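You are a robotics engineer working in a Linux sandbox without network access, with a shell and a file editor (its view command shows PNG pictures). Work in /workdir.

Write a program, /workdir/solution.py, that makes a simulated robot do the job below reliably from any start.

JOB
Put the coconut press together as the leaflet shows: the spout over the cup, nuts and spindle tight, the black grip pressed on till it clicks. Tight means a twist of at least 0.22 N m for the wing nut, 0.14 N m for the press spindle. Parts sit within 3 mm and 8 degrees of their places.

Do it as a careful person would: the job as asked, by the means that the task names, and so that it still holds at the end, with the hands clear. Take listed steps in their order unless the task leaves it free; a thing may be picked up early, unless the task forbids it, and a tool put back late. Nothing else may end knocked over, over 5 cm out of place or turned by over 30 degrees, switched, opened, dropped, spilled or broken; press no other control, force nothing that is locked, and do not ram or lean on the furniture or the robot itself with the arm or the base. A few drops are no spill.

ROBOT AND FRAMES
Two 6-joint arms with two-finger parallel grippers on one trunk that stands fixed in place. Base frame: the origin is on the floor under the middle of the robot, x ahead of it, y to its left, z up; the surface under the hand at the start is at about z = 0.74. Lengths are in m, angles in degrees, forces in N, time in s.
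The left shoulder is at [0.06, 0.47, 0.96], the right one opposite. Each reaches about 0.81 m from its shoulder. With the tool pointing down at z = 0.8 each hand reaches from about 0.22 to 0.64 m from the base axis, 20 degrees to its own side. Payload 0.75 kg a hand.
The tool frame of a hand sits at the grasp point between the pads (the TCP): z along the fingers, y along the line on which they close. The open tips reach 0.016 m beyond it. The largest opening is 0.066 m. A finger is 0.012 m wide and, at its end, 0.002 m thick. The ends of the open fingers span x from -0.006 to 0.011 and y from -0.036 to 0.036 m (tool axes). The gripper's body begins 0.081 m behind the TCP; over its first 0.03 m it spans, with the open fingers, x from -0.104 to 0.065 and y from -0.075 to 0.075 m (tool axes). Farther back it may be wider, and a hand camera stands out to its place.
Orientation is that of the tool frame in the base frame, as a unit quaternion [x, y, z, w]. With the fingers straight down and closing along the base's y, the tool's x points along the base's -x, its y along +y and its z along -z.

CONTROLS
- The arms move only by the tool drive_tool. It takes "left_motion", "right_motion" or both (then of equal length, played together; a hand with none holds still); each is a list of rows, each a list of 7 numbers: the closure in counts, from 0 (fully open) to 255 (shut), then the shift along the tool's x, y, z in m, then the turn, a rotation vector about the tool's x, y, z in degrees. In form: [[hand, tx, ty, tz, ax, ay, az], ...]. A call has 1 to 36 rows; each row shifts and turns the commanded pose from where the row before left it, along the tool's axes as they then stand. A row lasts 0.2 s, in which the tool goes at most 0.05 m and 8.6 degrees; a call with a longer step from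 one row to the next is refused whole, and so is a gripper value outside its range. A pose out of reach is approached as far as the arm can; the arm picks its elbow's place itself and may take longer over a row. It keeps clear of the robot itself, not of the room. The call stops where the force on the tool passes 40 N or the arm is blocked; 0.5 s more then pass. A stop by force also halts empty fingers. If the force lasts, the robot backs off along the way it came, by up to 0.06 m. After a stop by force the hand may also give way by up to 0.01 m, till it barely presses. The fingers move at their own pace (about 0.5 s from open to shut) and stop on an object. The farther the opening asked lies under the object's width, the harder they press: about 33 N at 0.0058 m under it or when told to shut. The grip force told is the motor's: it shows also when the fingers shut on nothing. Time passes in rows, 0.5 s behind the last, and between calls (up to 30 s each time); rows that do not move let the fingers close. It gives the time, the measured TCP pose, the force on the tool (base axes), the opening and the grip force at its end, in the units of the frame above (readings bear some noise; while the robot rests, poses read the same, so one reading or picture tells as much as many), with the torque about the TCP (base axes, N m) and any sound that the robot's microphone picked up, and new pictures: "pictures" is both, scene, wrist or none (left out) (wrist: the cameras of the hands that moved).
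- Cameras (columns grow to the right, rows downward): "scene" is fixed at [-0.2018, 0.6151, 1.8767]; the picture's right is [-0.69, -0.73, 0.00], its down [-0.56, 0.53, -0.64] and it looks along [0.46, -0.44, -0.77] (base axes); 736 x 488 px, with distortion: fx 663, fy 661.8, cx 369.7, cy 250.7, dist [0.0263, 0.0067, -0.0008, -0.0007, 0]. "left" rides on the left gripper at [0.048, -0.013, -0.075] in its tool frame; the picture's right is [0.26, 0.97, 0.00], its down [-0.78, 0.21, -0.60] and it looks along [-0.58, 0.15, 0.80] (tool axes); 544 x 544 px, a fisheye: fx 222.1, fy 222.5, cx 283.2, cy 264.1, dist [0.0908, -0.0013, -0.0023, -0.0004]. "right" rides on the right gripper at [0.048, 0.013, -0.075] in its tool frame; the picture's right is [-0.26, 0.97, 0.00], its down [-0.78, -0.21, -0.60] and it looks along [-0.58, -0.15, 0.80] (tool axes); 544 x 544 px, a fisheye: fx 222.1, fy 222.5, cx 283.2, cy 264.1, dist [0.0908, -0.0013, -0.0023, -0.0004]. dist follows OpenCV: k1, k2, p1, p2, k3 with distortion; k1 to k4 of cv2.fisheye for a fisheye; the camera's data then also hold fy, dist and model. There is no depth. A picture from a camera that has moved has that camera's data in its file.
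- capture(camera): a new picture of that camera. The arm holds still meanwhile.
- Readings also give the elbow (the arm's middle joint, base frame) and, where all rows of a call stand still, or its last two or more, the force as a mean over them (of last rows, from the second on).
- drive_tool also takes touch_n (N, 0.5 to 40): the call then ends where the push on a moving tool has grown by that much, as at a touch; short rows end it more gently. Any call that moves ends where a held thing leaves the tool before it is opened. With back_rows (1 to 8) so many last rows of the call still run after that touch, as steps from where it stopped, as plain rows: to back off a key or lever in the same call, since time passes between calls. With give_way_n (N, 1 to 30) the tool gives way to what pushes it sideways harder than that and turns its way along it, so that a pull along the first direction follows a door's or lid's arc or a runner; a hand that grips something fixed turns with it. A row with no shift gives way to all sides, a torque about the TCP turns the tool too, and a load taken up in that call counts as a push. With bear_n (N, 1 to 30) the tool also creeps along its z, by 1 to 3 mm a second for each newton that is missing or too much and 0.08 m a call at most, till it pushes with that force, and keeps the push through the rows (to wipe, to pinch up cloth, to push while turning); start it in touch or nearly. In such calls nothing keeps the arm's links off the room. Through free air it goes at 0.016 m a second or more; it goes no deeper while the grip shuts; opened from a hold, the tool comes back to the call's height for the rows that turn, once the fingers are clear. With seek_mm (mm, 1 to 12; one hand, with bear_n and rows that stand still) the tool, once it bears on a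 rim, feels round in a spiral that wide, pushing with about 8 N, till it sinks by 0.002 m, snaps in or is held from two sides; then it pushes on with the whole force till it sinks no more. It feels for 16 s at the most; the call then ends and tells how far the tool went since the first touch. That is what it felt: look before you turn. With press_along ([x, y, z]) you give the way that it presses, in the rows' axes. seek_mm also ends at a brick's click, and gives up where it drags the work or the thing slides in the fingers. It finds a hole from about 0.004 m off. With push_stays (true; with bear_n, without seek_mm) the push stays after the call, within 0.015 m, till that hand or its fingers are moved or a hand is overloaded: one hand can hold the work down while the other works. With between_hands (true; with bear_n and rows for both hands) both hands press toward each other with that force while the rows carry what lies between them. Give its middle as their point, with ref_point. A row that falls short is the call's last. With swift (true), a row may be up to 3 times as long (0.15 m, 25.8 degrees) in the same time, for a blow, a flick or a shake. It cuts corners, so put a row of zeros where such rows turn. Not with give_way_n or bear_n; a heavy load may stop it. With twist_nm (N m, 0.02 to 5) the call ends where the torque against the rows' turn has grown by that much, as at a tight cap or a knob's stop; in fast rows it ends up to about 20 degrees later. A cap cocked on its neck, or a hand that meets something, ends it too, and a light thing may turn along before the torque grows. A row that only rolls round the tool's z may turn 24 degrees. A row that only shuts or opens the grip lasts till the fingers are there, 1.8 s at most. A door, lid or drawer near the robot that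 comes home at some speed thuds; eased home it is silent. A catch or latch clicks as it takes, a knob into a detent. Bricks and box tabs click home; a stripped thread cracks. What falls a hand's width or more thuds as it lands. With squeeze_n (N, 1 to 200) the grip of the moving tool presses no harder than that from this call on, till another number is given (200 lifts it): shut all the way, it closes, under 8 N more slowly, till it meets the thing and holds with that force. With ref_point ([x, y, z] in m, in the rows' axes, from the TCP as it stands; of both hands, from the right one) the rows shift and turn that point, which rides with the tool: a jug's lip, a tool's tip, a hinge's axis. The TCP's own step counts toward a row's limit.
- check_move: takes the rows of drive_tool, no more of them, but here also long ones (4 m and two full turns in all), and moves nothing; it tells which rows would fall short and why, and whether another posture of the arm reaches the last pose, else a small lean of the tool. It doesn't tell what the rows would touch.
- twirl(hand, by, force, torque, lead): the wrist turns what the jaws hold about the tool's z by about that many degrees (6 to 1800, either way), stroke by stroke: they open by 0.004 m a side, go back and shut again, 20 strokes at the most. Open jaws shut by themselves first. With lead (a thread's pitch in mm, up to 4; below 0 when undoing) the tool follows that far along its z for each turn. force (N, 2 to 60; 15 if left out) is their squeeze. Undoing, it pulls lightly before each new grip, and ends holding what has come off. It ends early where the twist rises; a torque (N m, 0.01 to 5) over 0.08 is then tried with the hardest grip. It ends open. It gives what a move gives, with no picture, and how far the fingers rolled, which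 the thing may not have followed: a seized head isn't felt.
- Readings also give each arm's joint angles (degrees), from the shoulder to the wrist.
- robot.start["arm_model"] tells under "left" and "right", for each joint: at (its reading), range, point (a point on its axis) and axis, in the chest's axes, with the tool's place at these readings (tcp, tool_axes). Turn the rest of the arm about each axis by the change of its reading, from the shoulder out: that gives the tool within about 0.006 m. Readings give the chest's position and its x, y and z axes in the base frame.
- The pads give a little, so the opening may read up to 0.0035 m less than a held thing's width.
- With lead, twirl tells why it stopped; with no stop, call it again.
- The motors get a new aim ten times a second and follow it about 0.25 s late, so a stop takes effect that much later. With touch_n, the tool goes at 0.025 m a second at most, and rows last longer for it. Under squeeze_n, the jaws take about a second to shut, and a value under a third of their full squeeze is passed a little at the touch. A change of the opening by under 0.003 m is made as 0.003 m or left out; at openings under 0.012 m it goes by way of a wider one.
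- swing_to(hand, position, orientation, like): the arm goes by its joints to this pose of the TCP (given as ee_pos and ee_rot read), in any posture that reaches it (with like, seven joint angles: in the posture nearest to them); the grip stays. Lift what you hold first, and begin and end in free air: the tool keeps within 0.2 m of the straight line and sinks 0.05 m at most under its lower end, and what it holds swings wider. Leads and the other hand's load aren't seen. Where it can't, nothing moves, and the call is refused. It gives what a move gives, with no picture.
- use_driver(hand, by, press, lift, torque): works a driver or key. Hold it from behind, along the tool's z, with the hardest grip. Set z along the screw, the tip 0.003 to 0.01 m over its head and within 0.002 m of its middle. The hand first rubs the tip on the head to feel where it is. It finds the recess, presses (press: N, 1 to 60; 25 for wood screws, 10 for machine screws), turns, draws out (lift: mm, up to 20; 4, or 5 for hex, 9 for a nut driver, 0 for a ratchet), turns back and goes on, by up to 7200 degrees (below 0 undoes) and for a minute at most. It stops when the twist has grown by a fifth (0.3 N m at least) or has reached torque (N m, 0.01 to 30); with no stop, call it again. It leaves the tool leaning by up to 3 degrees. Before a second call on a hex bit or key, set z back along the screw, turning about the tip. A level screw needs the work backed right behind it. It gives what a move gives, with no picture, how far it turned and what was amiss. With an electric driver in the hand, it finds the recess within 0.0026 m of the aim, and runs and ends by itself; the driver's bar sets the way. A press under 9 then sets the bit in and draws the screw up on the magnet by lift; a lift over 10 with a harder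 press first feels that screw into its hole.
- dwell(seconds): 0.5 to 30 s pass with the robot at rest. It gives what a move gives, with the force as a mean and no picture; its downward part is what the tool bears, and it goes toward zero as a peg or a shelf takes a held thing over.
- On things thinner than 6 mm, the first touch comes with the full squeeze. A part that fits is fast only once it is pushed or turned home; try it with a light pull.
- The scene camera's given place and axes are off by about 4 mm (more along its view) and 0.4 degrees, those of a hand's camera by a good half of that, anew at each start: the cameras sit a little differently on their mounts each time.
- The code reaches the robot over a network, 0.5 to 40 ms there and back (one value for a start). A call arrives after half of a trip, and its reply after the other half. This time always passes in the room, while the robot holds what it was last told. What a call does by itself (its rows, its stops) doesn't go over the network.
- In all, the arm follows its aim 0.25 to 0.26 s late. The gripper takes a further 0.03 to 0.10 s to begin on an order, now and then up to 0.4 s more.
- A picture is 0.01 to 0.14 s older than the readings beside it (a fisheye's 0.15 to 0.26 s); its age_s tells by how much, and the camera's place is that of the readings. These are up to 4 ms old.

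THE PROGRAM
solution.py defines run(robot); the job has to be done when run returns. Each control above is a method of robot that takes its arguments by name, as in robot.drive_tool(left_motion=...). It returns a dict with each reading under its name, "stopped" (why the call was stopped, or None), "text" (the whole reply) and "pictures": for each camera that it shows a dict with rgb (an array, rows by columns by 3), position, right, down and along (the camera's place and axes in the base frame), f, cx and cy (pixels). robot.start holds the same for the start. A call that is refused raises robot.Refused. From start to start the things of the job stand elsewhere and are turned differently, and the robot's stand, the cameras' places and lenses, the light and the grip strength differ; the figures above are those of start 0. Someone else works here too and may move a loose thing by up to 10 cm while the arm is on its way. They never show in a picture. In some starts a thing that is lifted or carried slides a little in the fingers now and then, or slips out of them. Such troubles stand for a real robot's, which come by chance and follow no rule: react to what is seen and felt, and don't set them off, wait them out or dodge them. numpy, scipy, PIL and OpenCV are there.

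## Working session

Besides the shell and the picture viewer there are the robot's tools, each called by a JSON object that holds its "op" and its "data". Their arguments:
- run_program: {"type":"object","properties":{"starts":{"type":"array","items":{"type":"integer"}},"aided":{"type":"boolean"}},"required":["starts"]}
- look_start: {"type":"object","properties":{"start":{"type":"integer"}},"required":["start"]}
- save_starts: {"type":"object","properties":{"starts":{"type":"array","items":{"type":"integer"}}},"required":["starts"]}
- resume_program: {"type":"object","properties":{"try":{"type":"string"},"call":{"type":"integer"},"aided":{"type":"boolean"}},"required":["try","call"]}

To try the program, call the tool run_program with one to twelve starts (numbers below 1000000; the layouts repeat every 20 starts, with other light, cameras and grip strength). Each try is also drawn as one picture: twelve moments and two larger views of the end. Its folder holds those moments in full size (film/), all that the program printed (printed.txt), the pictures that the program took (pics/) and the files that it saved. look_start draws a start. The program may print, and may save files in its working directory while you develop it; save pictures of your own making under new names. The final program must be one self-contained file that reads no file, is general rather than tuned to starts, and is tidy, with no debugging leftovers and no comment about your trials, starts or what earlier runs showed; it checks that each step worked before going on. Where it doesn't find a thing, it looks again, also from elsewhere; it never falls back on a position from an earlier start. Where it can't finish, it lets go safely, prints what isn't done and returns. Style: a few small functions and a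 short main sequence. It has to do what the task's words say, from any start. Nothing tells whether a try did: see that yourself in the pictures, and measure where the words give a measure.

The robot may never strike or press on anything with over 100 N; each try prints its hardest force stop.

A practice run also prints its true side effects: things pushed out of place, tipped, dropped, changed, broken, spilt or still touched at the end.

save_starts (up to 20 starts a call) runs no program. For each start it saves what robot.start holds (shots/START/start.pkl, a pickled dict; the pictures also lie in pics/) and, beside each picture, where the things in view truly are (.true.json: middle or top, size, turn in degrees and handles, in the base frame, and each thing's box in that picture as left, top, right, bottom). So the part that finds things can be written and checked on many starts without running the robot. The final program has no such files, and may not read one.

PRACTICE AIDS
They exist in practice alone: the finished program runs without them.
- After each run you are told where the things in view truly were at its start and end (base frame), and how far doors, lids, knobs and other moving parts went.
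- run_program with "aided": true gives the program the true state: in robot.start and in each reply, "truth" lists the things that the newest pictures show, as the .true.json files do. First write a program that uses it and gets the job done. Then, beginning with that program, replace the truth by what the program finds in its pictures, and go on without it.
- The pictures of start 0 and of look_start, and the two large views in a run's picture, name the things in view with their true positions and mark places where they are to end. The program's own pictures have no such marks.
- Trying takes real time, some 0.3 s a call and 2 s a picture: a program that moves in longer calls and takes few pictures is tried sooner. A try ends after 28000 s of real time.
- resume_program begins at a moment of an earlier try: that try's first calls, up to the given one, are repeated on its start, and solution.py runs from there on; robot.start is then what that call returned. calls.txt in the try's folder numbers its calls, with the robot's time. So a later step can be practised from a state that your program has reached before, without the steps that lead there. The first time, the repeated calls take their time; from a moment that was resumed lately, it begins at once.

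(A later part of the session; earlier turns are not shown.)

```bash
cd /workdir && cat p/d_*.py p/e_*.py
```

```text
from c_shapes import *
# ---------------------------------------------------------------- what is known

class Belief:
    """One Kalman filter over all corrections: the errors of the arms' readings and of the things' poses."""

    def __init__(self):
        self.x, self.P = np.zeros(0), np.zeros((0, 0))

    def add(self, sigma):
        self.x, self.P = np.r_[self.x, 0 * sigma], block_diag(self.P, np.diag(sigma ** 2))
        return np.arange(len(self.x) - len(sigma), len(self.x))

    def fade(self, slots, keep, sigma):
        """Forgets all but the share keep of what is known about these numbers."""
        self.x[slots] *= keep
        self.P[slots] *= keep
        self.P[:, slots] *= keep
        self.P[slots, slots] += (1 - keep ** 2) * sigma ** 2

    def predict(self, function, slots):
        """The pose that the function gives, how it changes with each correction, and its covariance."""
        T, slope = function(), np.zeros((6, len(self.x)))
        for i in slots:
            self.x[i] += 1e-6
            slope[:, i] = between(T, function()) / 1e-6
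            self.x[i] -= 1e-6
        return T, slope, slope @ self.P @ slope.T + np.diag(spread(0.15, 0.05) ** 2)

    def learn(self, slope, before, change, after):
        """Takes in that a predicted pose has turned out changed, its covariance shrinking from before to after."""
        gain = self.P @ slope.T @ inv(before)
        self.x += gain @ change
        self.P -= gain @ (before - after) @ gain.T
        self.P = (self.P + self.P.T) / 2


class Thing:
    """Something that stands on the table, or rides on another thing or on a hand."""

    def __init__(self, belief, name, shape):
        self.belief, self.name, self.shape = belief, name, shape
        self.own, self.parent, self.rest = belief.add(np.zeros(6)), None, None

    def put(self, parent, rest, sigma):
        self.parent, self.rest = parent, rest
        self.belief.fade(self.own, 0.0, sigma)

    def scatter(self, sigma, about=None):
        """The covariance of shifts and turns by sigma, in its own axes or in those of a pose on its parent."""
        L = self.local()
        about = L if about is None else about
        J = np.stack([between(L, nudge(about, d) @ inv(about) @ L) for d in 1e-6 * np.eye(6)], 1) / 1e-6 * sigma
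        return J @ J.T

    def loosen(self, sigma, about=None):
        """Allows for the thing having been pushed since it was last seen."""
        self.belief.P[np.ix_(self.own, self.own)] += self.scatter(sigma, about)

    def local(self):
        return nudge(self.rest, self.belief.x[self.own])

    def pose(self):
        return self.parent.pose() @ self.local() if self.parent else self.local()

    def slots(self):
        return set(self.own) | (self.parent.slots() if self.parent else set())


def standing(mm, deg):
    """How unsure the pose of a thing is that stands level at a known height."""
    return np.array([mm * MM, mm * MM, 0.3 * MM, 0.05 * DEG, 0.05 * DEG, deg * DEG])


# ---------------------------------------------------------------- an arm

OPEN = 0.0659
PLAY = np.radians([0.12, 0.6, 0.25, 0.1, 0.1, 0.1])
LOCAL_ERROR = spread(0.7, 0.25)
STIFFNESS = np.array([1.25, 3.0, 2.0, 1.2, 2.0, 0.15]) / DEG
ROW = spread(1000, 1)


class Arm:
    """Moves the true tool to poses, making up for the errors of the readings and for the joints' friction."""

    def __init__(self, robot, side, belief):
        self.robot, self.side, self.belief = robot, side, belief
        self.shoulder = np.add(robot.start["chest position"], robot.start["arm_model"][side]["point"][1])
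        self.joint_slots = belief.add(np.radians([2, 2, 2, 2, 2, 2, 1, 1, 1]))
        self.stand_slots, self.local_slots = belief.add(spread(2, 0.3)), belief.add(LOCAL_ERROR)
        self.closure, self.heard = 0, ""
        self.take_in(robot.start)
        self.aim, self.lag = self.q.copy(), np.zeros(6)
        self.camera = Thing(belief, side + " camera", None)
        pic = robot.start["pictures"][side]
        axes = Rotation.from_matrix(np.array([pic["right"], pic["down"], pic["along"]]).T).as_matrix()
        self.camera.put(self, inv(self.read) @ pose(pic["position"], axes), spread(2.5, 0.25))

    def take_in(self, reply):
        self.reply, self.gap = reply, reply[self.side + "_finger_gap"]
        self.read = pose(reply[self.side + "_ee_pos"], Rotation.from_quat(reply[self.side + "_ee_rot"]).as_matrix())
        self.q = joints_for(self.shoulder, self.read)

    def force(self):
        return np.array(self.reply[self.side + "_ft_force"])

    def twist(self):
        return self.reply[self.side + "_wrist_torque"][2]

    def slots(self):
        return {*self.joint_slots, *self.stand_slots, *self.local_slots}

    def joint_errors(self, q):
        """Each joint's offset, and the sag of the three that bear weight."""
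        e = self.belief.x[self.joint_slots]
        hand = np.sin(q[1] + q[2] + q[4])
        fore = np.sin(q[1] + q[2]) + 0.5 * hand
        return e[:6] + [0, e[6] * (np.sin(q[1] + BEND) + 0.6 * fore), e[7] * fore, 0, e[8] * hand, 0]

    def stand(self):
        return nudge(pose(self.shoulder), self.belief.x[self.stand_slots])

    def pose(self):
        return nudge(self.stand() @ tool_at(0, self.q + self.joint_errors(self.q)), self.belief.x[self.local_slots])

    def reading_for(self, T):
        true = joints_for(0, inv(self.stand()) @ T @ inv(nudge(np.eye(4), self.belief.x[self.local_slots])))
        return true - self.joint_errors(true - self.joint_errors(true))

    def reaches(self, T, bent=0.0):
        q = self.reading_for(T)
        return bool(np.all(q > LOWEST) and np.all(q < HIGHEST) and q[2] > bent)

    def call(self, tool, **arguments):
        self.take_in(getattr(self.robot, tool)(**arguments))
        self.heard += self.reply.get("heard", "")
        stopped = self.reply["stopped"] or ("out of reach" in self.reply["text"] and "it fell short")
        if stopped or tool != "drive_tool":
            self.aim, self.lag = self.q.copy(), np.zeros(6)
        return stopped

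    def drive(self, steps, pictures="none", **options):
        rows = [[self.closure, *map(float, step)] for step in steps]
        return self.call("drive_tool", **{self.side + "_motion": rows}, pictures=pictures, **options)

    def follow(self, path, **options):
        """Plays a path of joint angles; where a joint turns back, its command first crosses the friction's play."""
        steps, last, before = [], self.q, self.q
        for q in path:
            lag = np.clip(self.lag + (q - last) / (0.02 * DEG), -1, 1)
            aim = self.aim + q - last + (lag - self.lag) * PLAY
            steps.append(between(tool_at(0, self.aim), tool_at(0, aim)) / ROW)
            self.aim, self.lag, last = aim, lag, q
        for first in range(0, len(steps), 34):
            stopped = self.drive(steps[first:first + 34] + [np.zeros(6)], **options)
            if stopped:
                return stopped
        followed = (abs(last - before) > 0.05 * DEG) & ((self.q - before) * self.lag > 0.12 * DEG)
        self.lag = np.where(followed, self.lag, np.clip(self.lag + (last - self.q) / PLAY, -1, 1))

    def line(self, start, end, pace):
        """Joint angles along a straight line, eased at both ends, in rows of at most pace."""
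        A, B = tool_at(self.shoulder, start), tool_at(self.shoulder, end)
        turning = max(abs(end - start)[5], norm(between(A, B)[3:])) + 0.3 * abs(end - start)[3]
        count = int(1.6 * max(norm(B[:3, 3] - A[:3, 3]) / pace, turning / (min(6.5, 400 * pace) * DEG))) + 2
        path = []
        for share in (1 - np.cos(np.pi * np.arange(1, count + 1) / count)) / 2:
            q = start + share * (end - start)
            straight = pose(A[:3, 3] + share * (B[:3, 3] - A[:3, 3]), tool_at(0, q)[:3, :3])
            path.append(q + wrapped(joints_for(self.shoulder, straight) - q))
        return path

    def lines_through(self, poses, pace):
        way = between(self.pose(), poses[-1])
        self.belief.fade(self.local_slots, np.exp(-norm(way[:3]) / 0.4 - norm(way[3:]) / 3), LOCAL_ERROR)
        if not all(self.reaches(T) for T in poses):
            raise Trouble(f"the {self.side} hand cannot reach {poses[-1][:3, 3].round(3)}")
        stops = [self.q] + [self.reading_for(T) for T in poses]
        return [q for start, end in zip(stops, stops[1:]) for q in self.line(start, end, pace)]

    def glide(self, goal, pace=0.035, **options):
        """One straight move; tells why it was stopped, if it was."""
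        return self.follow(self.lines_through([goal], pace), **options)

    def spring(self, q, force):
        """By how much the joints' commands have to lie beyond q for the tool to push with a force."""
        return point_slope(q, np.zeros(3)).T @ force / STIFFNESS

    def preload(self, offset):
        """Sets the joints' commands this far beyond their readings, to begin or to end a push."""
        aims = [tool_at(0, q) for q in np.linspace(self.aim, self.q + offset, 6)]
        self.aim, self.lag = self.q + offset, np.zeros(6)
        self.drive([between(A, B) / ROW for A, B in zip(aims, aims[1:])])

    def move(self, goal, pace=0.035):
        stopped = self.glide(goal, pace)
        if stopped:
            raise Trouble(f"the {self.side} hand was stopped: {stopped}")

    def inch(self, goal, point, rise, slack=0.0):
        """One small step that takes a point of the tool toward its upright line in the goal pose, and up by about rise."""
        miss, step = apply(goal, point) - apply(self.pose(), point), self.reading_for(goal) - self.q
        step[3:] *= abs(step[3:]) > [0.7 * DEG, 0.7 * DEG, 0.25 * DEG]
        slope = point_slope(self.q, point)
        way = np.r_[0.65 * miss[:2], rise] - slope[:, 3:] @ step[3:]
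        step[:3] = np.linalg.solve(slope[:, :3], way)
        waist, elbow = np.linalg.solve(slope[:2, [0, 2]], way[:2])
        if abs(way[2] - slope[2, [0, 2]] @ [waist, elbow]) < slack:
            step[:3] = waist, 0, elbow
        step *= abs(step) > 0.03 * DEG
        self.follow([self.q + share * step for share in (0.5, 0.85, 1)])

    def settle(self, goal, across=0.001, along=0.002, point=(0, 0, 0), swivel=1.0):
        """Corrects what friction has left, till a point of the tool is that near its goal."""
        for _ in range(10):
            miss, turning = apply(goal, point) - apply(self.pose(), point), between(self.pose(), goal)[3:] / DEG
            if norm(miss[:2]) < across and abs(miss[2]) < along and norm(turning[:2]) < 1.2 and abs(turning[2]) < swivel:
                return
            if miss[2] < 0 and self.force()[2] > 10:
                return
            if norm(miss) > 0.02 or norm(turning) > 8:
                self.move(goal, 0.015)
                continue
            self.inch(goal, point, 0.8 * miss[2], 0.7 * along)

    def roll(self, angle, rate=24, **options):
        """Turns the last joint alone, by at most rate degrees a row."""
        count = int(abs(angle) / DEG / rate) + 1
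        self.aim[5] += angle
        return self.drive([[0, 0, 0, 0, 0, angle / DEG / count]] * count + [np.zeros(6)], **options)

    def open_to(self, gap):
        self.closure = int(np.clip(255 * (1 - gap / OPEN), 0, 255))
        self.drive([np.zeros(6)])

    def shut(self, force=200):
        self.closure = 255
        self.drive([np.zeros(6)] * 3, squeeze_n=force)


# ---------------------------------------------------------------- looking

class Look:
    """A new picture of a hand's camera, and the fitting of things to it."""

    def __init__(self, arm, things):
        arm.drive([np.zeros(6)], pictures="wrist")
        self.arm, self.camera, self.things, self.belief = arm, arm.camera, things, arm.belief
        self.view = View(arm.reply["pictures"][arm.side])

    def expect(self, thing):
        return self.belief.predict(lambda: inv(self.camera.pose()) @ thing.pose(), self.camera.slots() | thing.slots())

    def in_the_way(self, thing):
        """The fingers and the other things as the camera has them, and what rides on the thing itself."""
        eye = inv(self.camera.pose())
        known = [other for other in self.things if other is not thing and other.rest is not None]
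        others = [(other.shape, eye @ other.pose()) for other in known if other.parent is not thing]
        return ([(finger_bulk(self.arm.gap), inv(self.camera.local()))] + others,
                [(other.shape, other.local()) for other in known if other.parent is thing])

    def find_fingers(self):
        guess, slope, cov = self.expect(self.arm)
        fit = Fit(self.view, finger_outline(self.arm.gap), guess, cov)
        if fit.score > 0.5:
            self.belief.learn(slope, cov, between(guess, fit.T), fit.cov)

    def sees(self, thing, least=0.45, start=None):
        """Whether the thing shows where it is thought to be; if so, the belief learns from it."""
        guess, slope, cov = self.expect(thing)
        self.fit = Fit(self.view, thing.shape, guess, cov, *self.in_the_way(thing), start)
        if self.fit.score >= least:
            self.belief.learn(slope, cov, between(guess, self.fit.T), self.fit.cov)
        return self.fit.score >= least

    def tracks(self, thing, slight, far, least, about=None):
        """Sees a thing that has moved slightly since the last look or, if that fits much better, by far more."""
        thing.loosen(slight, about)
        (guess, _, cov), hiding = self.expect(thing), self.in_the_way(thing)
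        near, wide = (Fit(self.view, thing.shape, guess, cov + more, *hiding) for more in (0, thing.scatter(far, about)))
        if wide.merit() < max(least, near.merit()) + 0.08:
            return self.sees(thing, least, near.T)
        print("   JUMP", thing.name, "%.2f -> %.2f" % (near.score, wide.score), between(guess, wide.T) / spread(1, 1))  # debug
        thing.loosen(far, about)
        return self.adopt(thing, wide, least)

    def sees_turned(self, thing, least):
        """Sees a thing that may have been turned about its upright axis by any angle."""
        (guess, _, cov), hiding = self.expect(thing), self.in_the_way(thing)
        fits = [(Fit(self.view, thing.shape, guess @ T, cov, *hiding), T) for T in turns(0, thing.period)]
        fit, turned = max(fits, key=lambda pair: pair[0].score)
        thing.rest = thing.rest @ turned
        return self.sees(thing, least, fit.T)

    def search(self, thing, foot, region, yaws, cell, tries=5):
        """Fits of the thing at its likeliest places in a region, the best first."""
        fits, eye, hiding = [], inv(self.camera.pose()), self.in_the_way(thing)
        for _, place in likely_places(self.view, inv(eye), thing.shape, foot, region, yaws, cell)[:tries]:
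            cov = self.belief.predict(lambda: inv(self.camera.pose()) @ place, self.camera.slots())[2]
            cov[[0, 1, 5]] = cov[:, [0, 1, 5]] = 0
            fits.append(Fit(self.view, thing.shape, eye @ place, cov + np.diag(standing(1500 * cell, 4) ** 2), *hiding))
            fits[-1].place = flat(*(inv(eye) @ fits[-1].T)[:2, 3], foot, yaw_of(inv(eye) @ fits[-1].T))
        return sorted(fits, key=Fit.merit, reverse=True)

    def adopt(self, thing, fit, least=0.45):
        """Takes in a fit that may lie far from where the thing was thought to be."""
        guess, slope, cov = self.expect(thing)
        fit = Fit(self.view, thing.shape, guess, cov, *self.in_the_way(thing), fit.T)
        self.belief.learn(slope, cov, between(guess, fit.T), cov)
        return self.sees(thing, least, fit.T)


from d_world import *
# ---------------------------------------------------------------- the parts

POST, TIP = 0.075, 0.0164


class Part(Thing):
    """A loose part, measured in mm and degrees: how it lies ready, how it is held and where it goes."""

    def __init__(self, arm, name, shape, foot=3, period=0):
        super().__init__(arm.belief, name, shape)
        self.arm, self.foot, self.period, self.skin = arm, TABLE + foot * MM, period * DEG, shape.skin()
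        self.radius, self.source, self.fast = norm(self.skin[:, :2], axis=1).max(), None, False

    def forget(self):
        self.parent = self.rest = None

    def held(self, width, top, depth, rim=0, shift=3, yaws=(0,), leans=(0, 10, 20, 30, -10, -20)):
        """The fingers close on that width, their tips that deep under the top; grips are the tool's poses on it."""
        self.width, self.depth, self.pinch = width * MM, depth * MM, pose(Z * (TIP - depth * MM / 2))
        self.grips = [flat(yaw=(yaw - 90 * side) * DEG) @ pointing((0, side * rim * MM, (top - depth / 2) * MM), 0, lean * DEG)
                      @ pose(-shift * MM * X) @ inv(self.pinch)
                      for yaw in yaws for lean in leans for side in (1, -1)]
        return self

    def goes(self, base, place, entry, keyed=False, drop=0):
        """Its seat lies at a place on the base; it meets that from entry above and is let go from drop above."""
        self.base, self.place, self.entry, self.keyed, self.drop = base, np.array(place) * MM, entry * MM, keyed, drop * MM
        return self

    def screws(self, pitch, twist, fork=0):
        """It is screwed till the wrist feels that twist: in a grip, or by fingers that stand fork apart against its wings."""
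        self.pitch, self.twist, self.fork = pitch * MM, twist, fork * MM
        self.turning_grip = pointing(Z * (0.009 + TIP)) if fork else self.grips[0]
        return self


# ---------------------------------------------------------------- choosing poses

def hand_boxes(gap):
    g = gap / 2 / MM
    finger = [(-8, g, -8, 11, g + 8, 17), (-18, g + 2, -34, 17, g + 20, -8), (-27, g + 5, -81, 24, g + 27, -34)]
    mirrored = [(x0, -y1, z0, x1, -y0, z1) for x0, y0, z0, x1, y1, z1 in finger]
    body = [(-35, -76, -110, 20, 76, -81), (15, -25, -95, 66, 25, -68), (-120, -25, -142, -30, 25, -92)]
    return MM * np.reshape(finger + mirrored + body, (-1, 2, 3))


def clearance(T, boxes, points):
    Q = apply(inv(T), points)
    Q = Q[norm(Q - [-0.02, 0, -0.06], axis=1) < 0.16][:, None]
    outside = np.maximum(0, np.maximum(boxes[:, 0] - Q, Q - boxes[:, 1]))
    return np.sqrt((outside ** 2).sum(2).min(initial=1.0))


def strain(arm, T):
    """How near a pose is to the arm's limits."""
    q = arm.reading_for(T)
    margin = np.minimum(q - LOWEST, HIGHEST - q) / DEG
    return np.inf if np.any(margin < [4, 4, 4, 4, 4, 10]) else np.sum((np.maximum(0, [0, 0, 26, 0, 0, 20] - margin) / 10) ** 2) + 0.02 * q[5] ** 2


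def hardship(arm, poses, gap, points):
    """What speaks against a way through tool poses: the arm's limits, a leaning hand and things near it."""
    cost = max(strain(arm, T) for T in poses) + (tilt_of(poses[-1]) / (15 * DEG)) ** 2
    if cost == np.inf:
        return cost
    boxes = hand_boxes(gap)
    between_poses = [pose(A[:3, 3] + share * (B[:3, 3] - A[:3, 3]), B[:3, :3])
                     for A, B in zip(poses, poses[1:]) for share in (0.35, 0.7)]
    room = min(clearance(T, boxes, points) for T in poses + between_poses)
    return cost + (max(0, 0.018 - room) / 0.004) ** 2 + 1000 * (room < 0.002)


def drawn_in(arm, T):
    """The pose, shifted toward the shoulder as far as it takes to reach it with ease."""
    for _ in range(40):
        if arm.reaches(T, 40 * DEG):
            break
        T = pose(-0.005 * unit((T[:3, 3] - arm.shoulder) * [1, 1, 0])) @ T
    return T


def at_height(T, z):
    return raised(T, z - T[2, 3])


def travel(arm, goal, z):
    """Goes up to the height z, across and down to the goal."""
    for T in (arm.pose(), goal):
        if T[2, 3] < z - 0.01:
            arm.move(drawn_in(arm, at_height(T, z)))
    arm.move(goal)


def overview(arm, point, height, swivel=0.0):
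    """A tool pose whose camera has a point of the table in the clear part of its picture."""
    way = np.asarray(point[:2]) - arm.shoulder[:2]
    short = max(0, norm(way) - 0.44)
    camera = pointing((*point[:2], TABLE), np.arctan2(way[1], way[0]), np.arctan2(short, height))
    return drawn_in(arm, camera @ flat(yaw=swivel) @ pose((-0.048, 0, 0.075 - np.hypot(short, height))))
```

```bash
cd /workdir && cat p/f_*.py p/g_*.py
```

```text
from e_plan import *
# ---------------------------------------------------------------- finding things

HIGH = 1.02


class Bench:
    """The two arms and all that they work on."""

    def __init__(self, robot):
        belief = Belief()
        self.left, self.right = left, right = Arm(robot, "left", belief), Arm(robot, "right", belief)
        self.frame, self.trays, self.edge = Thing(belief, "frame", frame_shape()), {}, None
        self.frame.skin = self.frame.shape.skin()
        frame = self.frame
        self.cup = Part(left, "cup", vessel(0.0246, 0.0223, 0.042, 0.003, 0.002)).held(49.2, 42, 16).goes(frame, (0, -53, 12), 5)
        self.strainer = Part(left, "strainer", strainer_shape()).held(53.2, 24, 6).goes(self.cup, (0, 0, 28), 14)
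        self.pan = Part(left, "drip pan", pan_shape(), period=360).held(2.3, 28, 10, rim=50.9, yaws=range(-65, 250, 10))
        self.pan.goes(frame, (0, 30, 65), 7, keyed=True)
        self.basket = Part(left, "basket", vessel(0.036, 0.0336, 0.07, 0.048, 0.003)).held(2.4, 70, 14, rim=34.8)
        self.basket.goes(self.pan, (0, 0, 10), 18)
        self.plunger = Part(left, "plunger", plunger_shape()).held(17, 38, 16).goes(self.basket, (0, 0, 48), 22)
        self.spacers = [Part(right, "spacer", spacer_shape()).held(18.6, 40, 16).goes(frame, (x, 30, 135), 69, drop=2)
                        for x in (-75, 75)]
        self.bar = Part(right, "cross bar", bar_shape(), period=180).held(30, 14, 11, yaws=[90])
        self.bar.goes(frame, (0, 30, 175), 29, keyed=True, drop=2)
        self.washers = [Part(right, "washer", washer_shape(), 15).held(26, 4, 6.5).goes(frame, (x, 30, 189), 15, drop=6)
                        for x in (-75, 75)]
        self.nuts = [Part(right, "wing nut", nut_shape(), period=180).held(39.5, 22, 10, shift=0, leans=[0])
                     .goes(frame, (x, 30, 193), 11.5, drop=8).screws(1.25, 0.42, fork=22) for x in (-75, 75)]
        self.spindle = Part(right, "spindle", spindle_shape(), 6).held(29.2, 49, 15, shift=0, leans=[0])
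        self.spindle.goes(self.bar, (0, 0, -11), 25, drop=11).screws(1.75, 0.28)
        self.star = Part(right, "star grip", star_shape(), period=60).held(47, 29, 12).goes(self.spindle, (0, 0, 49), 11, drop=2)
        self.parts = [self.pan, self.basket, self.plunger, self.strainer, self.cup, self.bar, self.star,
                      self.spindle, *self.spacers, *self.washers, *self.nuts]

    def look(self, arm):
        return Look(arm, [self.frame] + self.parts)

    def obstacles(self, but=None):
        known = [thing for thing in [self.frame] + self.parts if thing.rest is not None and thing is not but]
        return np.vstack([apply(thing.pose(), thing.skin) for thing in known])

    def outward(self, arm):
        return 1 if arm is self.left else -1

    def go(self, arm, goal, z=0.93):
        """Travels to a pose at the height z or, where the way passes near the posts, high over them."""
        way = apply(inv(self.frame.pose()), np.linspace(arm.pose()[:3, 3], goal[:3, 3], 30))
        near = np.hypot(np.maximum(0, abs(way[:, 0]) - POST), way[:, 1] - 0.03).min() < 0.1
        travel(arm, goal, HIGH + 0.02 if near else z)

    def park(self, arm):
        travel(arm, pointing((0.36, 0.38 * self.outward(arm), HIGH)), HIGH)

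    def find_frame(self, arm, middle=(0.45, -0.05)):
        """Finds the frame anew; this also shows how far off the arm's readings are."""
        for swivel, shift in ((0, 0), (50, 0.05), (-50, -0.05), (90, 0)):
            travel(arm, overview(arm, np.add(middle, (0, shift)), 0.37, swivel * DEG), HIGH)
            look = self.look(arm)
            look.find_fingers()
            region = [(middle[0] - 0.17, middle[0] + 0.17), (middle[1] - 0.2, middle[1] + 0.2)]
            fit = look.search(self.frame, TABLE, region, np.radians(np.arange(0, 360, 6)), 0.004, 8)[0]
            if fit.merit() > 0.48:
                if self.frame.rest is None or norm(between(self.frame.pose(), fit.place)[:3]) > 0.06:
                    self.frame.put(None, fit.place, standing(50, 20))
                if look.adopt(self.frame, fit):
                    return
        raise Trouble("the frame is not to be seen")

    def find_tray(self, arm):
        side = self.outward(arm)
        for swivel, y in ((0, 0.32), (40, 0.26), (-40, 0.38)):
            travel(arm, overview(arm, (0.46, side * y), 0.35, swivel * DEG), HIGH)
            look = self.look(arm)
            look.find_fingers()
            score, place = likely_places(look.view, arm.camera.pose(), tray_shape(ANY), TABLE,
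                                         [(0.33, 0.56), sorted((side * 0.12, side * 0.52))],
                                         np.radians(np.arange(-120, -60, 2)), 0.004)[0]
            if score > 0.55:
                self.trays[arm] = place
                return
        raise Trouble(f"the {arm.side} tray is not to be seen")

    def find_edge(self, arm):
        """Finds the table's near edge, all along which the picture turns from dark to light."""
        xs = np.arange(0.12, self.trays[arm][0, 3] - 0.18, 0.002)
        for y in (0.2 * self.outward(arm), 0.3 * self.outward(arm)):
            travel(arm, overview(arm, (xs[-1], y), 0.35), HIGH)
            view = self.look(arm).view
            uv = view.pixels(apply(inv(arm.camera.pose()), table_grid(xs, y + np.arange(-0.12, 0.12, 0.005), TABLE)))
            light = view.at(view.layers, uv)[..., 0]
            rise = np.median(view.inside(uv[:-2]) * (light[2:] - light[:-2]) / (light[2:] + light[:-2] + 5), 1)
            self.edge = xs[1 + rise.argmax()] if rise.max() > 0.08 else xs[-1] - 0.02
            print("EDGE", self.edge, rise.max(), xs[-1])  # debug
            if rise.max() > 0.08:
                return

    def survey(self, arm, wanted=None):
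        """Finds all of the arm's parts that still lie about; looks from other places till the wanted one shows."""
        loose = [part for part in self.parts if part.arm is arm and part.parent is None]
        for part in loose:
            part.rest = None
        middle = self.trays[arm][:2, 3]
        for swivel, shift, reach in ((0, 0.0, 0.16), (45, 0.07, 0.26), (-45, -0.05, 0.26), (90, 0.03, 0.26)):
            self.go(arm, overview(arm, middle + (shift, 0), 0.31, swivel * DEG), 0.96)
            look = self.look(arm)
            look.find_fingers()
            for part in loose:
                if part.rest is None:
                    self.spot(look, part, [(middle[0] - reach, middle[0] + reach), (middle[1] + 0.03 - reach, middle[1] - 0.03 + reach)])
            if all(part.rest is not None for part in ([wanted] if wanted else loose)):
                return
        if wanted:
            raise Trouble(f"the {wanted.name} is not to be seen")

    def spot(self, look, part, region):
        """Searches a region for a part, leaving out the places that other things take."""
        step = 3 * DEG if part.radius > 0.08 else 10 * DEG
        taken = [apply(other.pose(), other.skin) for other in [self.frame] + self.parts if other.rest is not None]
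        for fit in look.search(part, part.foot, region, np.arange(0, part.period or step, step), 0.0015, 6):
            free = all(norm(points[:, :2] - fit.place[:2, 3], axis=1).min() > 0.012 for points in taken)
            print("     spot", part.name, fit.place[:2, 3] * 1e3, "%.2f" % fit.merit(), free)  # debug
            if fit.merit() > 0.42 and free:
                part.put(None, fit.place, standing(6, 6))
                return True
        return False


from f_bench import *
# ---------------------------------------------------------------- drawing the frame within reach

GYRATION = 0.088
CORNERS = np.array([0.1 + 0.09j, 0.1 - 0.09j, -0.1 + 0.09j, -0.1 - 0.09j])
FEET = 0.8 * CORNERS
POSTS = np.array([-POST + 0.03j, POST + 0.03j])


def on_table(T):
    """A level pose as a complex place and a yaw."""
    return complex(*T[:2, 3]), yaw_of(T)


def free_strip(bench):
    """The table between the trays: its right and left sides, and its far end."""
    left, right = (apply(bench.trays[arm], tray_shape(ANY).tubes[0][0]) for arm in (bench.left, bench.right))
    far = max(left[:, 0].max(), right[:, 0].max())
    return right[right[:, 0] < 0.5, 1].max() + 0.003, left[left[:, 0] < 0.5, 1].min() - 0.003, far


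def crowding(strip, place, yaw):
    """How much the frame at these poses comes too near the trays or the leaflet."""
    (low, high, far), corners = strip, place[..., None] + np.exp(1j * yaw)[..., None] * CORNERS
    excess = [(low + 0.015 - corners.imag.min(-1)) / 0.005, (corners.imag.max(-1) + 0.015 - high) / 0.005,
              (corners.real.max(-1) + 0.01 - far) / 0.01]
    return np.sum(np.maximum(0, excess) ** 2, 0)


def overhang(bench, place, yaw):
    """How much the frame's feet come too near the table's edge."""
    feet = place[..., None] + np.exp(1j * yaw)[..., None] * FEET
    return (np.maximum(0, bench.edge + 0.01 - feet.real.min(-1)) / 0.005) ** 2


def awkwardness(bench, place, yaw):
    """How ill the frame stands for the right arm to reach over its posts and for the left one to load it."""
    left, right = (complex(*arm.shoulder[:2]) for arm in (bench.left, bench.right))
    posts = place[..., None] + np.exp(1j * yaw)[..., None] * POSTS
    excess = [(abs(posts - right).max(-1) - 0.51) / 0.012, (abs(posts.mean(-1) - left) - 0.57) / 0.03,
              (abs(wrapped(yaw - 167 * DEG)) - 15 * DEG) / (5 * DEG), (0.32 - place.real) / 0.01]
    return np.sum(np.maximum(0, excess) ** 2, 0) + overhang(bench, place, yaw)


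def dragged(place, yaw, post, step):
    """Where the frame gets to when a post is pulled by a step, both given in the frame's axes."""
    spin = (np.conj(post) * step).imag / (GYRATION ** 2 + abs(post) ** 2)
    return place + np.exp(1j * (yaw + spin / 2)) * (step - 1j * spin * post) * np.sinc(spin / 2 / np.pi), yaw + spin


def next_pull(bench, leeway):
    """The post and the step that begin the best pair of pulls, or None where the frame stands well enough."""
    strip, (place, yaw) = free_strip(bench), map(np.array, on_table(bench.frame.pose()))
    x, y, yaws = np.meshgrid(np.arange(0.32, 0.4, 0.005), np.arange(*strip[:2], 0.003), np.radians(np.arange(150, 186, 3)))
    costs = awkwardness(bench, x + 1j * y, yaws) + crowding(strip, x + 1j * y, yaws)
    if awkwardness(bench, place, yaw) < 1.5 * costs.min() + leeway:
        return None
    best = np.argmin(costs + abs(wrapped(yaws - yaw)))
    steps = np.outer([0.008, 0.016, 0.03, 0.045, 0.06, 0.08], np.exp(1j * np.radians(np.arange(0, 360, 15))))
    post, step = (grid.ravel() for grid in np.meshgrid(POSTS, steps))
    cost = 0.0
    for weight in (0.5, 1):
        way = [dragged(place[..., None], yaw[..., None], post, share * step) for share in (0, 0.5, 1)]
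        reach = np.max([abs(p + np.exp(1j * a) * post - complex(*bench.right.shoulder[:2])) for p, a in way], 0)
        place, yaw = way[-1]
        left = np.hypot(abs(place - (x + 1j * y).flat[best]), 0.15 * wrapped(yaw - yaws.flat[best]))
        risk = sum(crowding(strip, *at) + overhang(bench, *at) for at in way[1:])
        cost = (np.array(cost)[..., None] + weight * left + 0.003 * risk
                + 0.02 * (np.maximum(0, reach - 0.66) / 0.03) ** 2 + (reach > 0.73))
    first = np.argmin(cost.min(1))
    return post[first], step[first]


def hold_on_post(bench, post, step):
    """The tool's poses along a pull, with the post held in the way that is easiest for the right arm."""
    arm, (place, yaw) = bench.right, on_table(bench.frame.pose())
    way = [dragged(place, yaw, post, share * step) for share in np.linspace(0, 1, int(abs(step) / 0.002) + 1)]
    frames = [flat(p.real, p.imag, TABLE, a) for p, a in way]
    others = apply(frames[0], bench.frame.skin[abs(bench.frame.skin[:, 0] - post.real) > 0.02])

    def cost(hold):
        first, last = frames[0] @ hold, frames[-1] @ hold
        along = abs(hold[:2, 1] @ [step.real, step.imag]) / abs(step)
        return hardship(arm, [raised(first, 0.105), first], 0.04, others) + strain(arm, last) + strain(arm, raised(last, 0.105)) - 3 * along

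    hold = min((pointing((post.real, post.imag, 0.13), facing, lean * DEG) @ pose(-0.004 * X)
                for facing in np.radians(np.arange(0, 360, 10)) for lean in (33, 42, 52)), key=cost)
    print("   hold lean %.0f cost %.1f" % (tilt_of(hold) / DEG, cost(hold)))  # debug
    if cost(hold) > 1000:
        raise Trouble("the frame's posts are out of reach")
    return hold, frames


def pull_frame(bench, post, step):
    """Takes a post and pulls it by about the step; the hand ends over the post."""
    arm, frame = bench.right, bench.frame
    hold, frames = hold_on_post(bench, post, step)
    arm.open_to(0.045)
    travel(arm, raised(frame.pose() @ hold, 0.105), 0.975)
    frame.loosen(standing(2, 1))
    if not bench.look(arm).sees(frame):
        return
    arm.move(frame.pose() @ hold, 0.02)
    arm.settle(frame.pose() @ hold, 0.002, 0.003)
    arm.shut()
    report(bench, arm, "holds", frame.pose() @ hold)  # debug
    slack, start, begun = arm.aim - arm.q, frame.pose(), arm.pose()
    if arm.gap > 0.005:
        path = [start @ inv(frames[0]) @ T @ inv(start) @ begun for T in frames]
        arm.preload(slack + arm.spring(arm.q, 9 * unit(path[1][:3, 3] - path[0][:3, 3])))
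        for _ in range(15):
            nearest = int(np.argmin([norm(T[:3, 3] - arm.pose()[:3, 3]) for T in path]))
            report(bench, arm, "  at %d/%d" % (nearest, len(path)), path[nearest])  # debug
            if nearest >= len(path) - 3 or arm.glide(path[min(nearest + 8, len(path) - 1)], 0.015):
                break
        arm.preload(slack)
    moved = start[:3, :3].T @ (arm.pose() - begun)[:3, 3]
    spin = dragged(*on_table(start), post, complex(*moved[:2]))[1] - yaw_of(start)
    place, yaw = dragged(*on_table(start), post, complex(*moved[:2]) * np.exp(-0.5j * spin))
    frame.put(None, flat(place.real, place.imag, TABLE, yaw), standing(6, 4))
    report(bench, arm, "relaxed")  # debug
    arm.open_to(0.045)
    arm.move(drawn_in(arm, at_height(arm.pose(), 0.975)), 0.025)


def draw_frame_near(bench):
    """Pulls the heavy frame by its posts till both arms can work on it."""
    for done in range(25):
        pull = next_pull(bench, 2.5 + max(0, done - 12))
        print("PULL", pull and np.round(np.array(pull) * 1e3), np.array(free_strip(bench)) * 1e3)  # debug
        if pull is None:
            return
        pull_frame(bench, *pull)
        if not bench.look(bench.right).sees(bench.frame):
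            bench.find_frame(bench.right, bench.frame.pose()[:2, 3])
        report(bench, bench.right, "after pull")  # debug
    raise Trouble("the frame does not come within reach")
```

```bash
cd /workdir && cat p/h_*.py p/i_*.py p/y_*.py
```

```text
from g_frame import *
# ---------------------------------------------------------------- picking and placing

def level(T):
    return flat(*T[:3, 3], yaw_of(T))


def seat_of(bench, part):
    """Where the part belongs."""
    return flat(*(part.base.pose()[:3, 3] + bench.frame.pose()[:3, :3] @ part.place), yaw_of(bench.frame.pose()))


def way_to_grip(grasp):
    return [raised(grasp, 0.075), raised(grasp, 0.035), grasp]


def way_to_seat(bench, part, tool):
    """Tool poses from beside the frame to over the seat, and the last one at the seat."""
    frame, over = bench.frame.pose(), raised(tool, max(part.entry, part.depth) + 0.012)
    aside = 0.03 - 0.16 * bench.outward(part.arm) - apply(inv(frame), tool[:3, 3])[1]
    return [at_height(pose(frame[:3, 1] * aside) @ over, max(0.93, over[2, 3] + 0.005)), over, raised(tool, part.drop)]


def easiest(arm, ways, gap, points):
    """The least hardship among ways, and which of them has it."""
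    costs = [hardship(arm, way, gap, points) for way in ways]
    return min(costs), int(np.argmin(costs))


def choose_grip(bench, part):
    """The tool's pose on the part, and the part's turn in its seat, that make the whole errand easiest."""
    arm, points, seat = part.arm, bench.obstacles(but=part), seat_of(bench, part)
    takes, puts = turns(part.period), turns(part.period * part.keyed)
    options = []
    for grip in part.grips:
        putting, j = easiest(arm, [way_to_seat(bench, part, seat @ T @ grip) for T in puts], part.width + 0.01, points)
        if putting < np.inf:
            taking, i = easiest(arm, [way_to_grip(level(part.pose()) @ T @ grip) for T in takes], part.width + 0.024, points)
            options.append((putting + taking, takes[i] @ grip, puts[j] @ inv(takes[i])))
    cost, grip, turned = min(options, key=lambda option: option[0], default=(np.inf, 0, 0))
    if cost > 1000:
        raise Trouble(f"the {part.name} cannot be brought to its place")
    print("   grip cost %.1f lean %.0f" % (cost, tilt_of(grip) / DEG), arm.reading_for(part.pose() @ grip) / DEG, arm.reading_for(seat @ turned @ grip) / DEG)  # debug
    return grip, turned


def holds(part):
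    return max(part.width - 0.004, 0.0005) < part.arm.gap < part.width + 0.006


def see_frame(bench, look):
    return look.tracks(bench.frame, standing(1, 0.3), standing(10, 4), 0.35)


def see_held(part, look):
    """Sees how the part lies in the fingers, where it may have slid."""
    slide = np.array([1, 0.3, 1, 0.3, 1, 0.3])
    if not (holds(part) and look.tracks(part, spread(0.8, 1.5) * slide, spread(5, 12) * slide, 0.3, part.pinch)):
        raise Trouble(f"the {part.name} is not in the hand as it should be")


def pick(bench, part, grip):
    """Takes the part up."""
    arm = part.arm
    arm.open_to(min(OPEN, part.width + 0.024))
    bench.go(arm, way_to_grip(level(part.pose()) @ grip)[0])
    for stage, unsure in ((1, standing(6, 4)), (2, standing(1, 1))):
        part.loosen(unsure)
        if not bench.look(arm).sees(part, 0.4):
            part.forget()
            raise Trouble(f"the {part.name} is no longer where it was")
        goal = way_to_grip(level(part.pose()) @ grip)[stage]
        if stage == 2:
            arm.settle(raised(goal, 0.025))
        arm.move(goal, 0.015)
    arm.settle(goal, 0.001, 0.001)
    arm.shut()
    report(bench, arm, "shut", goal)  # debug
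    if part.parent is None:
        part.source = level(part.pose())
    part.put(arm, inv(arm.pose()) @ part.pose(), spread(0.5, 1))
    part.loosen(np.array([0.5, 1.5, 1, 2, 2, 3]) * spread(1, 1), part.pinch)
    if holds(part):
        arm.move(raised(arm.pose(), 0.04), 0.012)
    see_held(part, bench.look(arm))


def look_at_work(bench, part):
    """Sees the frame, the held part and what it goes on in one picture."""
    look = bench.look(part.arm)
    see_held(part, look)
    seen = see_frame(bench, look)
    if part.base is not bench.frame:
        seen |= look.sees(part.base)
    return seen


def tool_for(bench, part, turned, height):
    """The tool's pose that has the held part this high over its seat."""
    return raised(seat_of(bench, part) @ turned, height) @ inv(part.local())


def off_seat(bench, part):
    return part.pose()[:3, 3] - seat_of(bench, part)[:3, 3]


def bring(bench, part, turned):
    """Carries the held part to over its seat."""
    arm = part.arm
    beside = way_to_seat(bench, part, tool_for(bench, part, turned, 0))[0]
    bench.go(arm, beside, beside[2, 3])
    look_at_work(bench, part)
    arm.move(way_to_seat(bench, part, tool_for(bench, part, turned, 0))[1], 0.02)


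def hover(bench, part, turned):
    """Sets the held part just over the mouth of its seat."""
    arm = part.arm
    if not look_at_work(bench, part):
        raise Trouble("the frame is no longer where it was")
    arm.move(tool_for(bench, part, turned, part.entry + 0.004), 0.01)
    look_at_work(bench, part)
    arm.settle(tool_for(bench, part, turned, part.entry + 0.003), 0.0006, 0.0015, part.local()[:3, 3], 0.35 if part.keyed else 2)
    print("   hover", off_seat(bench, part) * 1e3, "tilt %.1f" % (tilt_of(part.pose()) / DEG))  # debug


def sink(bench, part, turned, height, push=6):
    """Feels the held part down toward a height over its seat, pushing about so hard at most."""
    arm, balked = part.arm, 0
    free = np.clip(arm.force()[2], -2, 2)
    for _ in range(30):
        left, pushing = off_seat(bench, part)[2] - height, arm.force()[2] > free + push
        print("      sink", off_seat(bench, part) * 1e3, arm.force())  # debug
        balked += pushing
        if left < 0.001 or balked > 3:
            return
        arm.inch(tool_for(bench, part, turned, height + left), part.local()[:3, 3], 0 if pushing else -min(left, 0.0025))


def is_down(bench, part, height):
    """Whether a new picture shows the held part upright at this height over its seat."""
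    look_at_work(bench, part)
    print("   down to %.1f:" % (height * 1e3), off_seat(bench, part) * 1e3, "tilt %.1f" % (tilt_of(part.pose()) / DEG), _truth_of(part))  # debug
    return off_seat(bench, part)[2] < height + min(0.003, (part.entry - height) / 2) and tilt_of(part.pose()) < 4 * DEG


def insert(bench, part, turned):
    """Brings the held part from over its seat down to where it is let go or made fast."""
    arm, entered = part.arm, max(part.drop, part.entry - 0.007)
    for _ in range(4):
        hover(bench, part, turned)
        sink(bench, part, turned, entered)
        if is_down(bench, part, entered):
            if entered == part.drop:
                return
            if off_seat(bench, part)[2] > part.drop + 0.008:
                arm.glide(tool_for(bench, part, turned, part.drop + 0.004), 0.006, touch_n=12)
            sink(bench, part, turned, part.drop)
            if is_down(bench, part, part.drop):
                return
        print("   RETRY insert")  # debug
        arm.move(raised(arm.pose(), part.entry + 0.012 - off_seat(bench, part)[2]), 0.008)
    raise Trouble(f"the {part.name} does not go into its place")


def is_seated(bench, part):
    off, askew = off_seat(bench, part), part.keyed and abs(wrapped(yaw_of(part.local()), part.period)) > 6 * DEG
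    print("   left at", off * 1e3, "tilt %.1f" % (tilt_of(part.pose()) / DEG), _truth_of(part))  # debug
    return not askew and norm(off[:2]) < 0.003 and off[2] < 0.003 and tilt_of(part.pose()) < max(6 * DEG, 0.003 / part.radius)


def withdraw(bench, part):
    """Lifts the open hand off a part and goes aside; tells whether the part was seen, and whether in its place."""
    arm, frame, seen, seated = part.arm, bench.frame, False, False
    beside, over, _ = way_to_seat(bench, part, raised(arm.pose(), -part.drop))
    for shift in (0.005 * Z, 0.02 * Z, 0.02 * (Z + unit((beside - over)[:3, 3]))):
        arm.move(drawn_in(arm, pose(shift) @ over), 0.012)
        look = bench.look(arm)
        see_frame(bench, look)
        if look.tracks(part, spread(1, 0.5), np.array([0.003, 0.003, 0.005, 0.1, 0.1, 0.1]), 0.3):
            seen, seated = True, is_seated(bench, part)
        if seated:
            height = (inv(frame.pose()) @ seat_of(bench, part))[2, 3]
            part.put(frame, at_height(level(part.local()), height), standing(0.7, 1))
            break
    arm.move(drawn_in(arm, beside), 0.02)
    return seen, seated


def let_go(bench, part, turned):
    part.arm.open_to(min(OPEN, part.width + 0.012))
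    part.put(bench.frame, inv(bench.frame.pose()) @ seat_of(bench, part) @ turned, spread(1, 1))
    seen, seated = withdraw(bench, part)
    if not (seen or part.fast):
        part.forget()
    if not seated:
        raise Trouble(f"the {part.name} does not sit in its place")


def free_hand(bench, part):
    """Ends a failed errand: what the hand still holds is put back where it was taken from."""
    arm = part.arm
    if part.parent is arm and holds(part):
        arm.move(raised(arm.pose(), max(0.02, part.entry + 0.015 - off_seat(bench, part)[2]) * (arm.pose()[2, 3] < HIGH)), 0.01)
        goal = part.source @ inv(part.local())
        bench.go(arm, raised(goal, 0.04))
        arm.settle(raised(goal, 0.03))
        arm.glide(goal, 0.005, touch_n=8)
    arm.open_to(min(OPEN, max(arm.gap, part.width + 0.012)))
    arm.move(drawn_in(arm, raised(arm.pose(), 0.04)), 0.012)
    if part.parent is arm:
        part.forget()


def mount(bench, part, finish):
    """Fetches a part, inserts it and finishes with it; starts over where it is moved or slips away."""
    print("PART", part.name)  # debug
    for _ in range(5):
        if part.rest is None:
            bench.survey(part.arm, part)
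        grip, turned = choose_grip(bench, part)
        try:
            pick(bench, part, grip)
            bring(bench, part, turned)
            checkpoint(bench, part.name + " brought")  # debug
            insert(bench, part, turned)
            finish(bench, part, turned)
            checkpoint(bench, part.name)  # debug
            return
        except Trouble as trouble:
            if part.fast:
                raise
            print(f"Starting over: {trouble}")
            free_hand(bench, part)
            if part.source is not None:
                bench.find_frame(part.arm, bench.frame.pose()[:2, 3])
    raise Trouble(f"the {part.name} could not be put in its place")


from h_place import *
# ---------------------------------------------------------------- screwing and pressing

def stroke(arm, aim):
    """Turns the wrist forward, by small steps where that gets hard; tells whether the twist has reached aim."""
    for _ in range(6):
        if arm.q[5] < 115 * DEG and arm.roll(min(120 * DEG - arm.q[5], 200 * DEG), 6, twist_nm=0.08):
            twists = [0.0]
            while len(twists) < 20 and arm.q[5] < 160 * DEG and not arm.roll(2 * DEG):
                twists.append(arm.twist())
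                print("      j5 %.1f lag %.1f Tz %.2f gap %.1f" % (arm.q[5] / DEG, (arm.aim - arm.q)[5] / DEG, arm.twist(), arm.gap * 1e3), arm.force())  # debug
                if np.mean(twists[-2:]) >= aim:
                    return True
    return False


def see_on_thread(bench, part, height):
    """Opens the hand and sees how the part stands on its thread, about that high over its seat."""
    seat = inv(bench.frame.pose()) @ seat_of(bench, part)
    part.arm.open_to(part.width + 0.013)
    part.put(bench.frame, raised(seat, height), standing(0.2, 8) + np.r_[0.0007 * Z, 0, 0, 0])
    look = bench.look(part.arm)
    see_frame(bench, look)
    return look.sees_turned(part, 0.35)


def take_again(part):
    """Turns the open hand back as far as it may, centres it on the part and takes hold."""
    arm = part.arm
    goal = min((level(part.pose()) @ T @ part.turning_grip for T in turns(part.period)),
               key=lambda T: (arm.reading_for(T)[5] + 155 * DEG) % (2 * np.pi))
    arm.roll(arm.reading_for(goal)[5] - arm.q[5])
    arm.settle(goal, 0.001, 0.002, (0, 0, 0.008), 10)
    if part.fork:
        arm.open_to(part.fork)
    else:
        arm.shut()


def screw_tight(bench, part, turned):
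    """Starts a part on its thread and turns it, stroke by stroke, till it is down and tight."""
    arm, missed = part.arm, 0
    sink(bench, part, turned, 0, 4)
    for _ in range(25):
        height, start = off_seat(bench, part)[2], arm.q[5]
        report(bench, arm, "begins j5 %.0f" % (start / DEG))  # debug
        tight = stroke(arm, part.twist)
        report(bench, arm, "stroke tight %s j5 %.0f" % (tight, arm.q[5] / DEG))  # debug
        seen = see_on_thread(bench, part, max(0, height - part.pitch * (arm.q[5] - start) / (2 * np.pi)))
        print("   height %.1f yaw %.0f" % (off_seat(bench, part)[2] * 1e3, yaw_of(part.pose()) / DEG), _truth_of(part))  # debug
        missed = 0 if seen else missed + 1
        part.fast |= seen and off_seat(bench, part)[2] < part.drop / 2
        if missed > 1 and not part.fast:
            part.forget()
            raise Trouble(f"the {part.name} is no longer on its thread")
        if tight and off_seat(bench, part)[2] < 0.003:
            withdraw(bench, part)
            return
        take_again(part)
    raise Trouble(f"the {part.name} does not get tight")


def press_home(bench, part, turned):
    """Pushes a part onto its seat, harder and harder, till it clicks."""
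    arm = part.arm
    for _ in range(3):
        sink(bench, part, turned, -0.003, 4)
        slack, arm.heard = arm.aim - arm.q, ""
        for push in range(2, 26, 2):
            arm.preload(slack + arm.spring(arm.q, -push * Z))
            arm.drive([np.zeros(6)] * 3)
            report(bench, arm, "push %d" % push)  # debug
            part.fast = "snap" in arm.heard or "click" in arm.heard
            if part.fast or arm.force()[2] > 33 or arm.reply["stopped"]:
                break
        arm.preload(slack)
        if part.fast:
            return let_go(bench, part, turned)
        arm.move(raised(arm.pose(), part.entry + 0.01), 0.008)
        insert(bench, part, turned)
    raise Trouble(f"the {part.name} does not click")


from i_screw import *
# ---------------------------------------------------------------- the job

def set_up_frame(bench):
    for arm in (bench.left, bench.right):
        arm.move(drawn_in(arm, at_height(arm.pose(), HIGH + 0.01)))
    bench.find_tray(bench.left)
    bench.find_frame(bench.right)
    bench.find_tray(bench.right)
    bench.find_edge(bench.right)
    draw_frame_near(bench)
    checkpoint(bench, "drawn")  # debug


def load_press(bench):
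    bench.park(bench.right)
    bench.find_frame(bench.left, bench.frame.pose()[:2, 3])
    bench.survey(bench.left)
    for part in (bench.cup, bench.strainer, bench.pan, bench.basket, bench.plunger):
        mount(bench, part, let_go)


def mount_bar(bench):
    bench.park(bench.left)
    bench.survey(bench.right)
    for part in (*bench.spacers, bench.bar, *bench.washers):
        mount(bench, part, let_go)


def tighten_nuts(bench):
    for nut in bench.nuts:
        mount(bench, nut, screw_tight)


def mount_spindle(bench):
    mount(bench, bench.spindle, screw_tight)
    mount(bench, bench.star, press_home)


def clear_hands(bench):
    for arm in (bench.left, bench.right):
        try:
            arm.open_to(min(OPEN, arm.gap + 0.012))
            bench.park(arm)
        except Trouble as trouble:
            print(f"The {arm.side} hand is not parked: {trouble}")


def run(robot):
    bench = Bench(robot)
    steps = [(set_up_frame, "frame"), (load_press, "cup, strainer, drip pan, basket, plunger"),
             (mount_bar, "spacers, cross bar, washers"), (tighten_nuts, "wing nuts"), (mount_spindle, "spindle, star grip")]
    try:
        while steps:
            steps[0][0](bench)
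            steps.pop(0)
        print("The press is put together.")
    except (Trouble, robot.Refused) as trouble:
        print(f"Stopped: {trouble}. Not finished: {'; '.join(name for _, name in steps)}.")
    clear_hands(bench)
```

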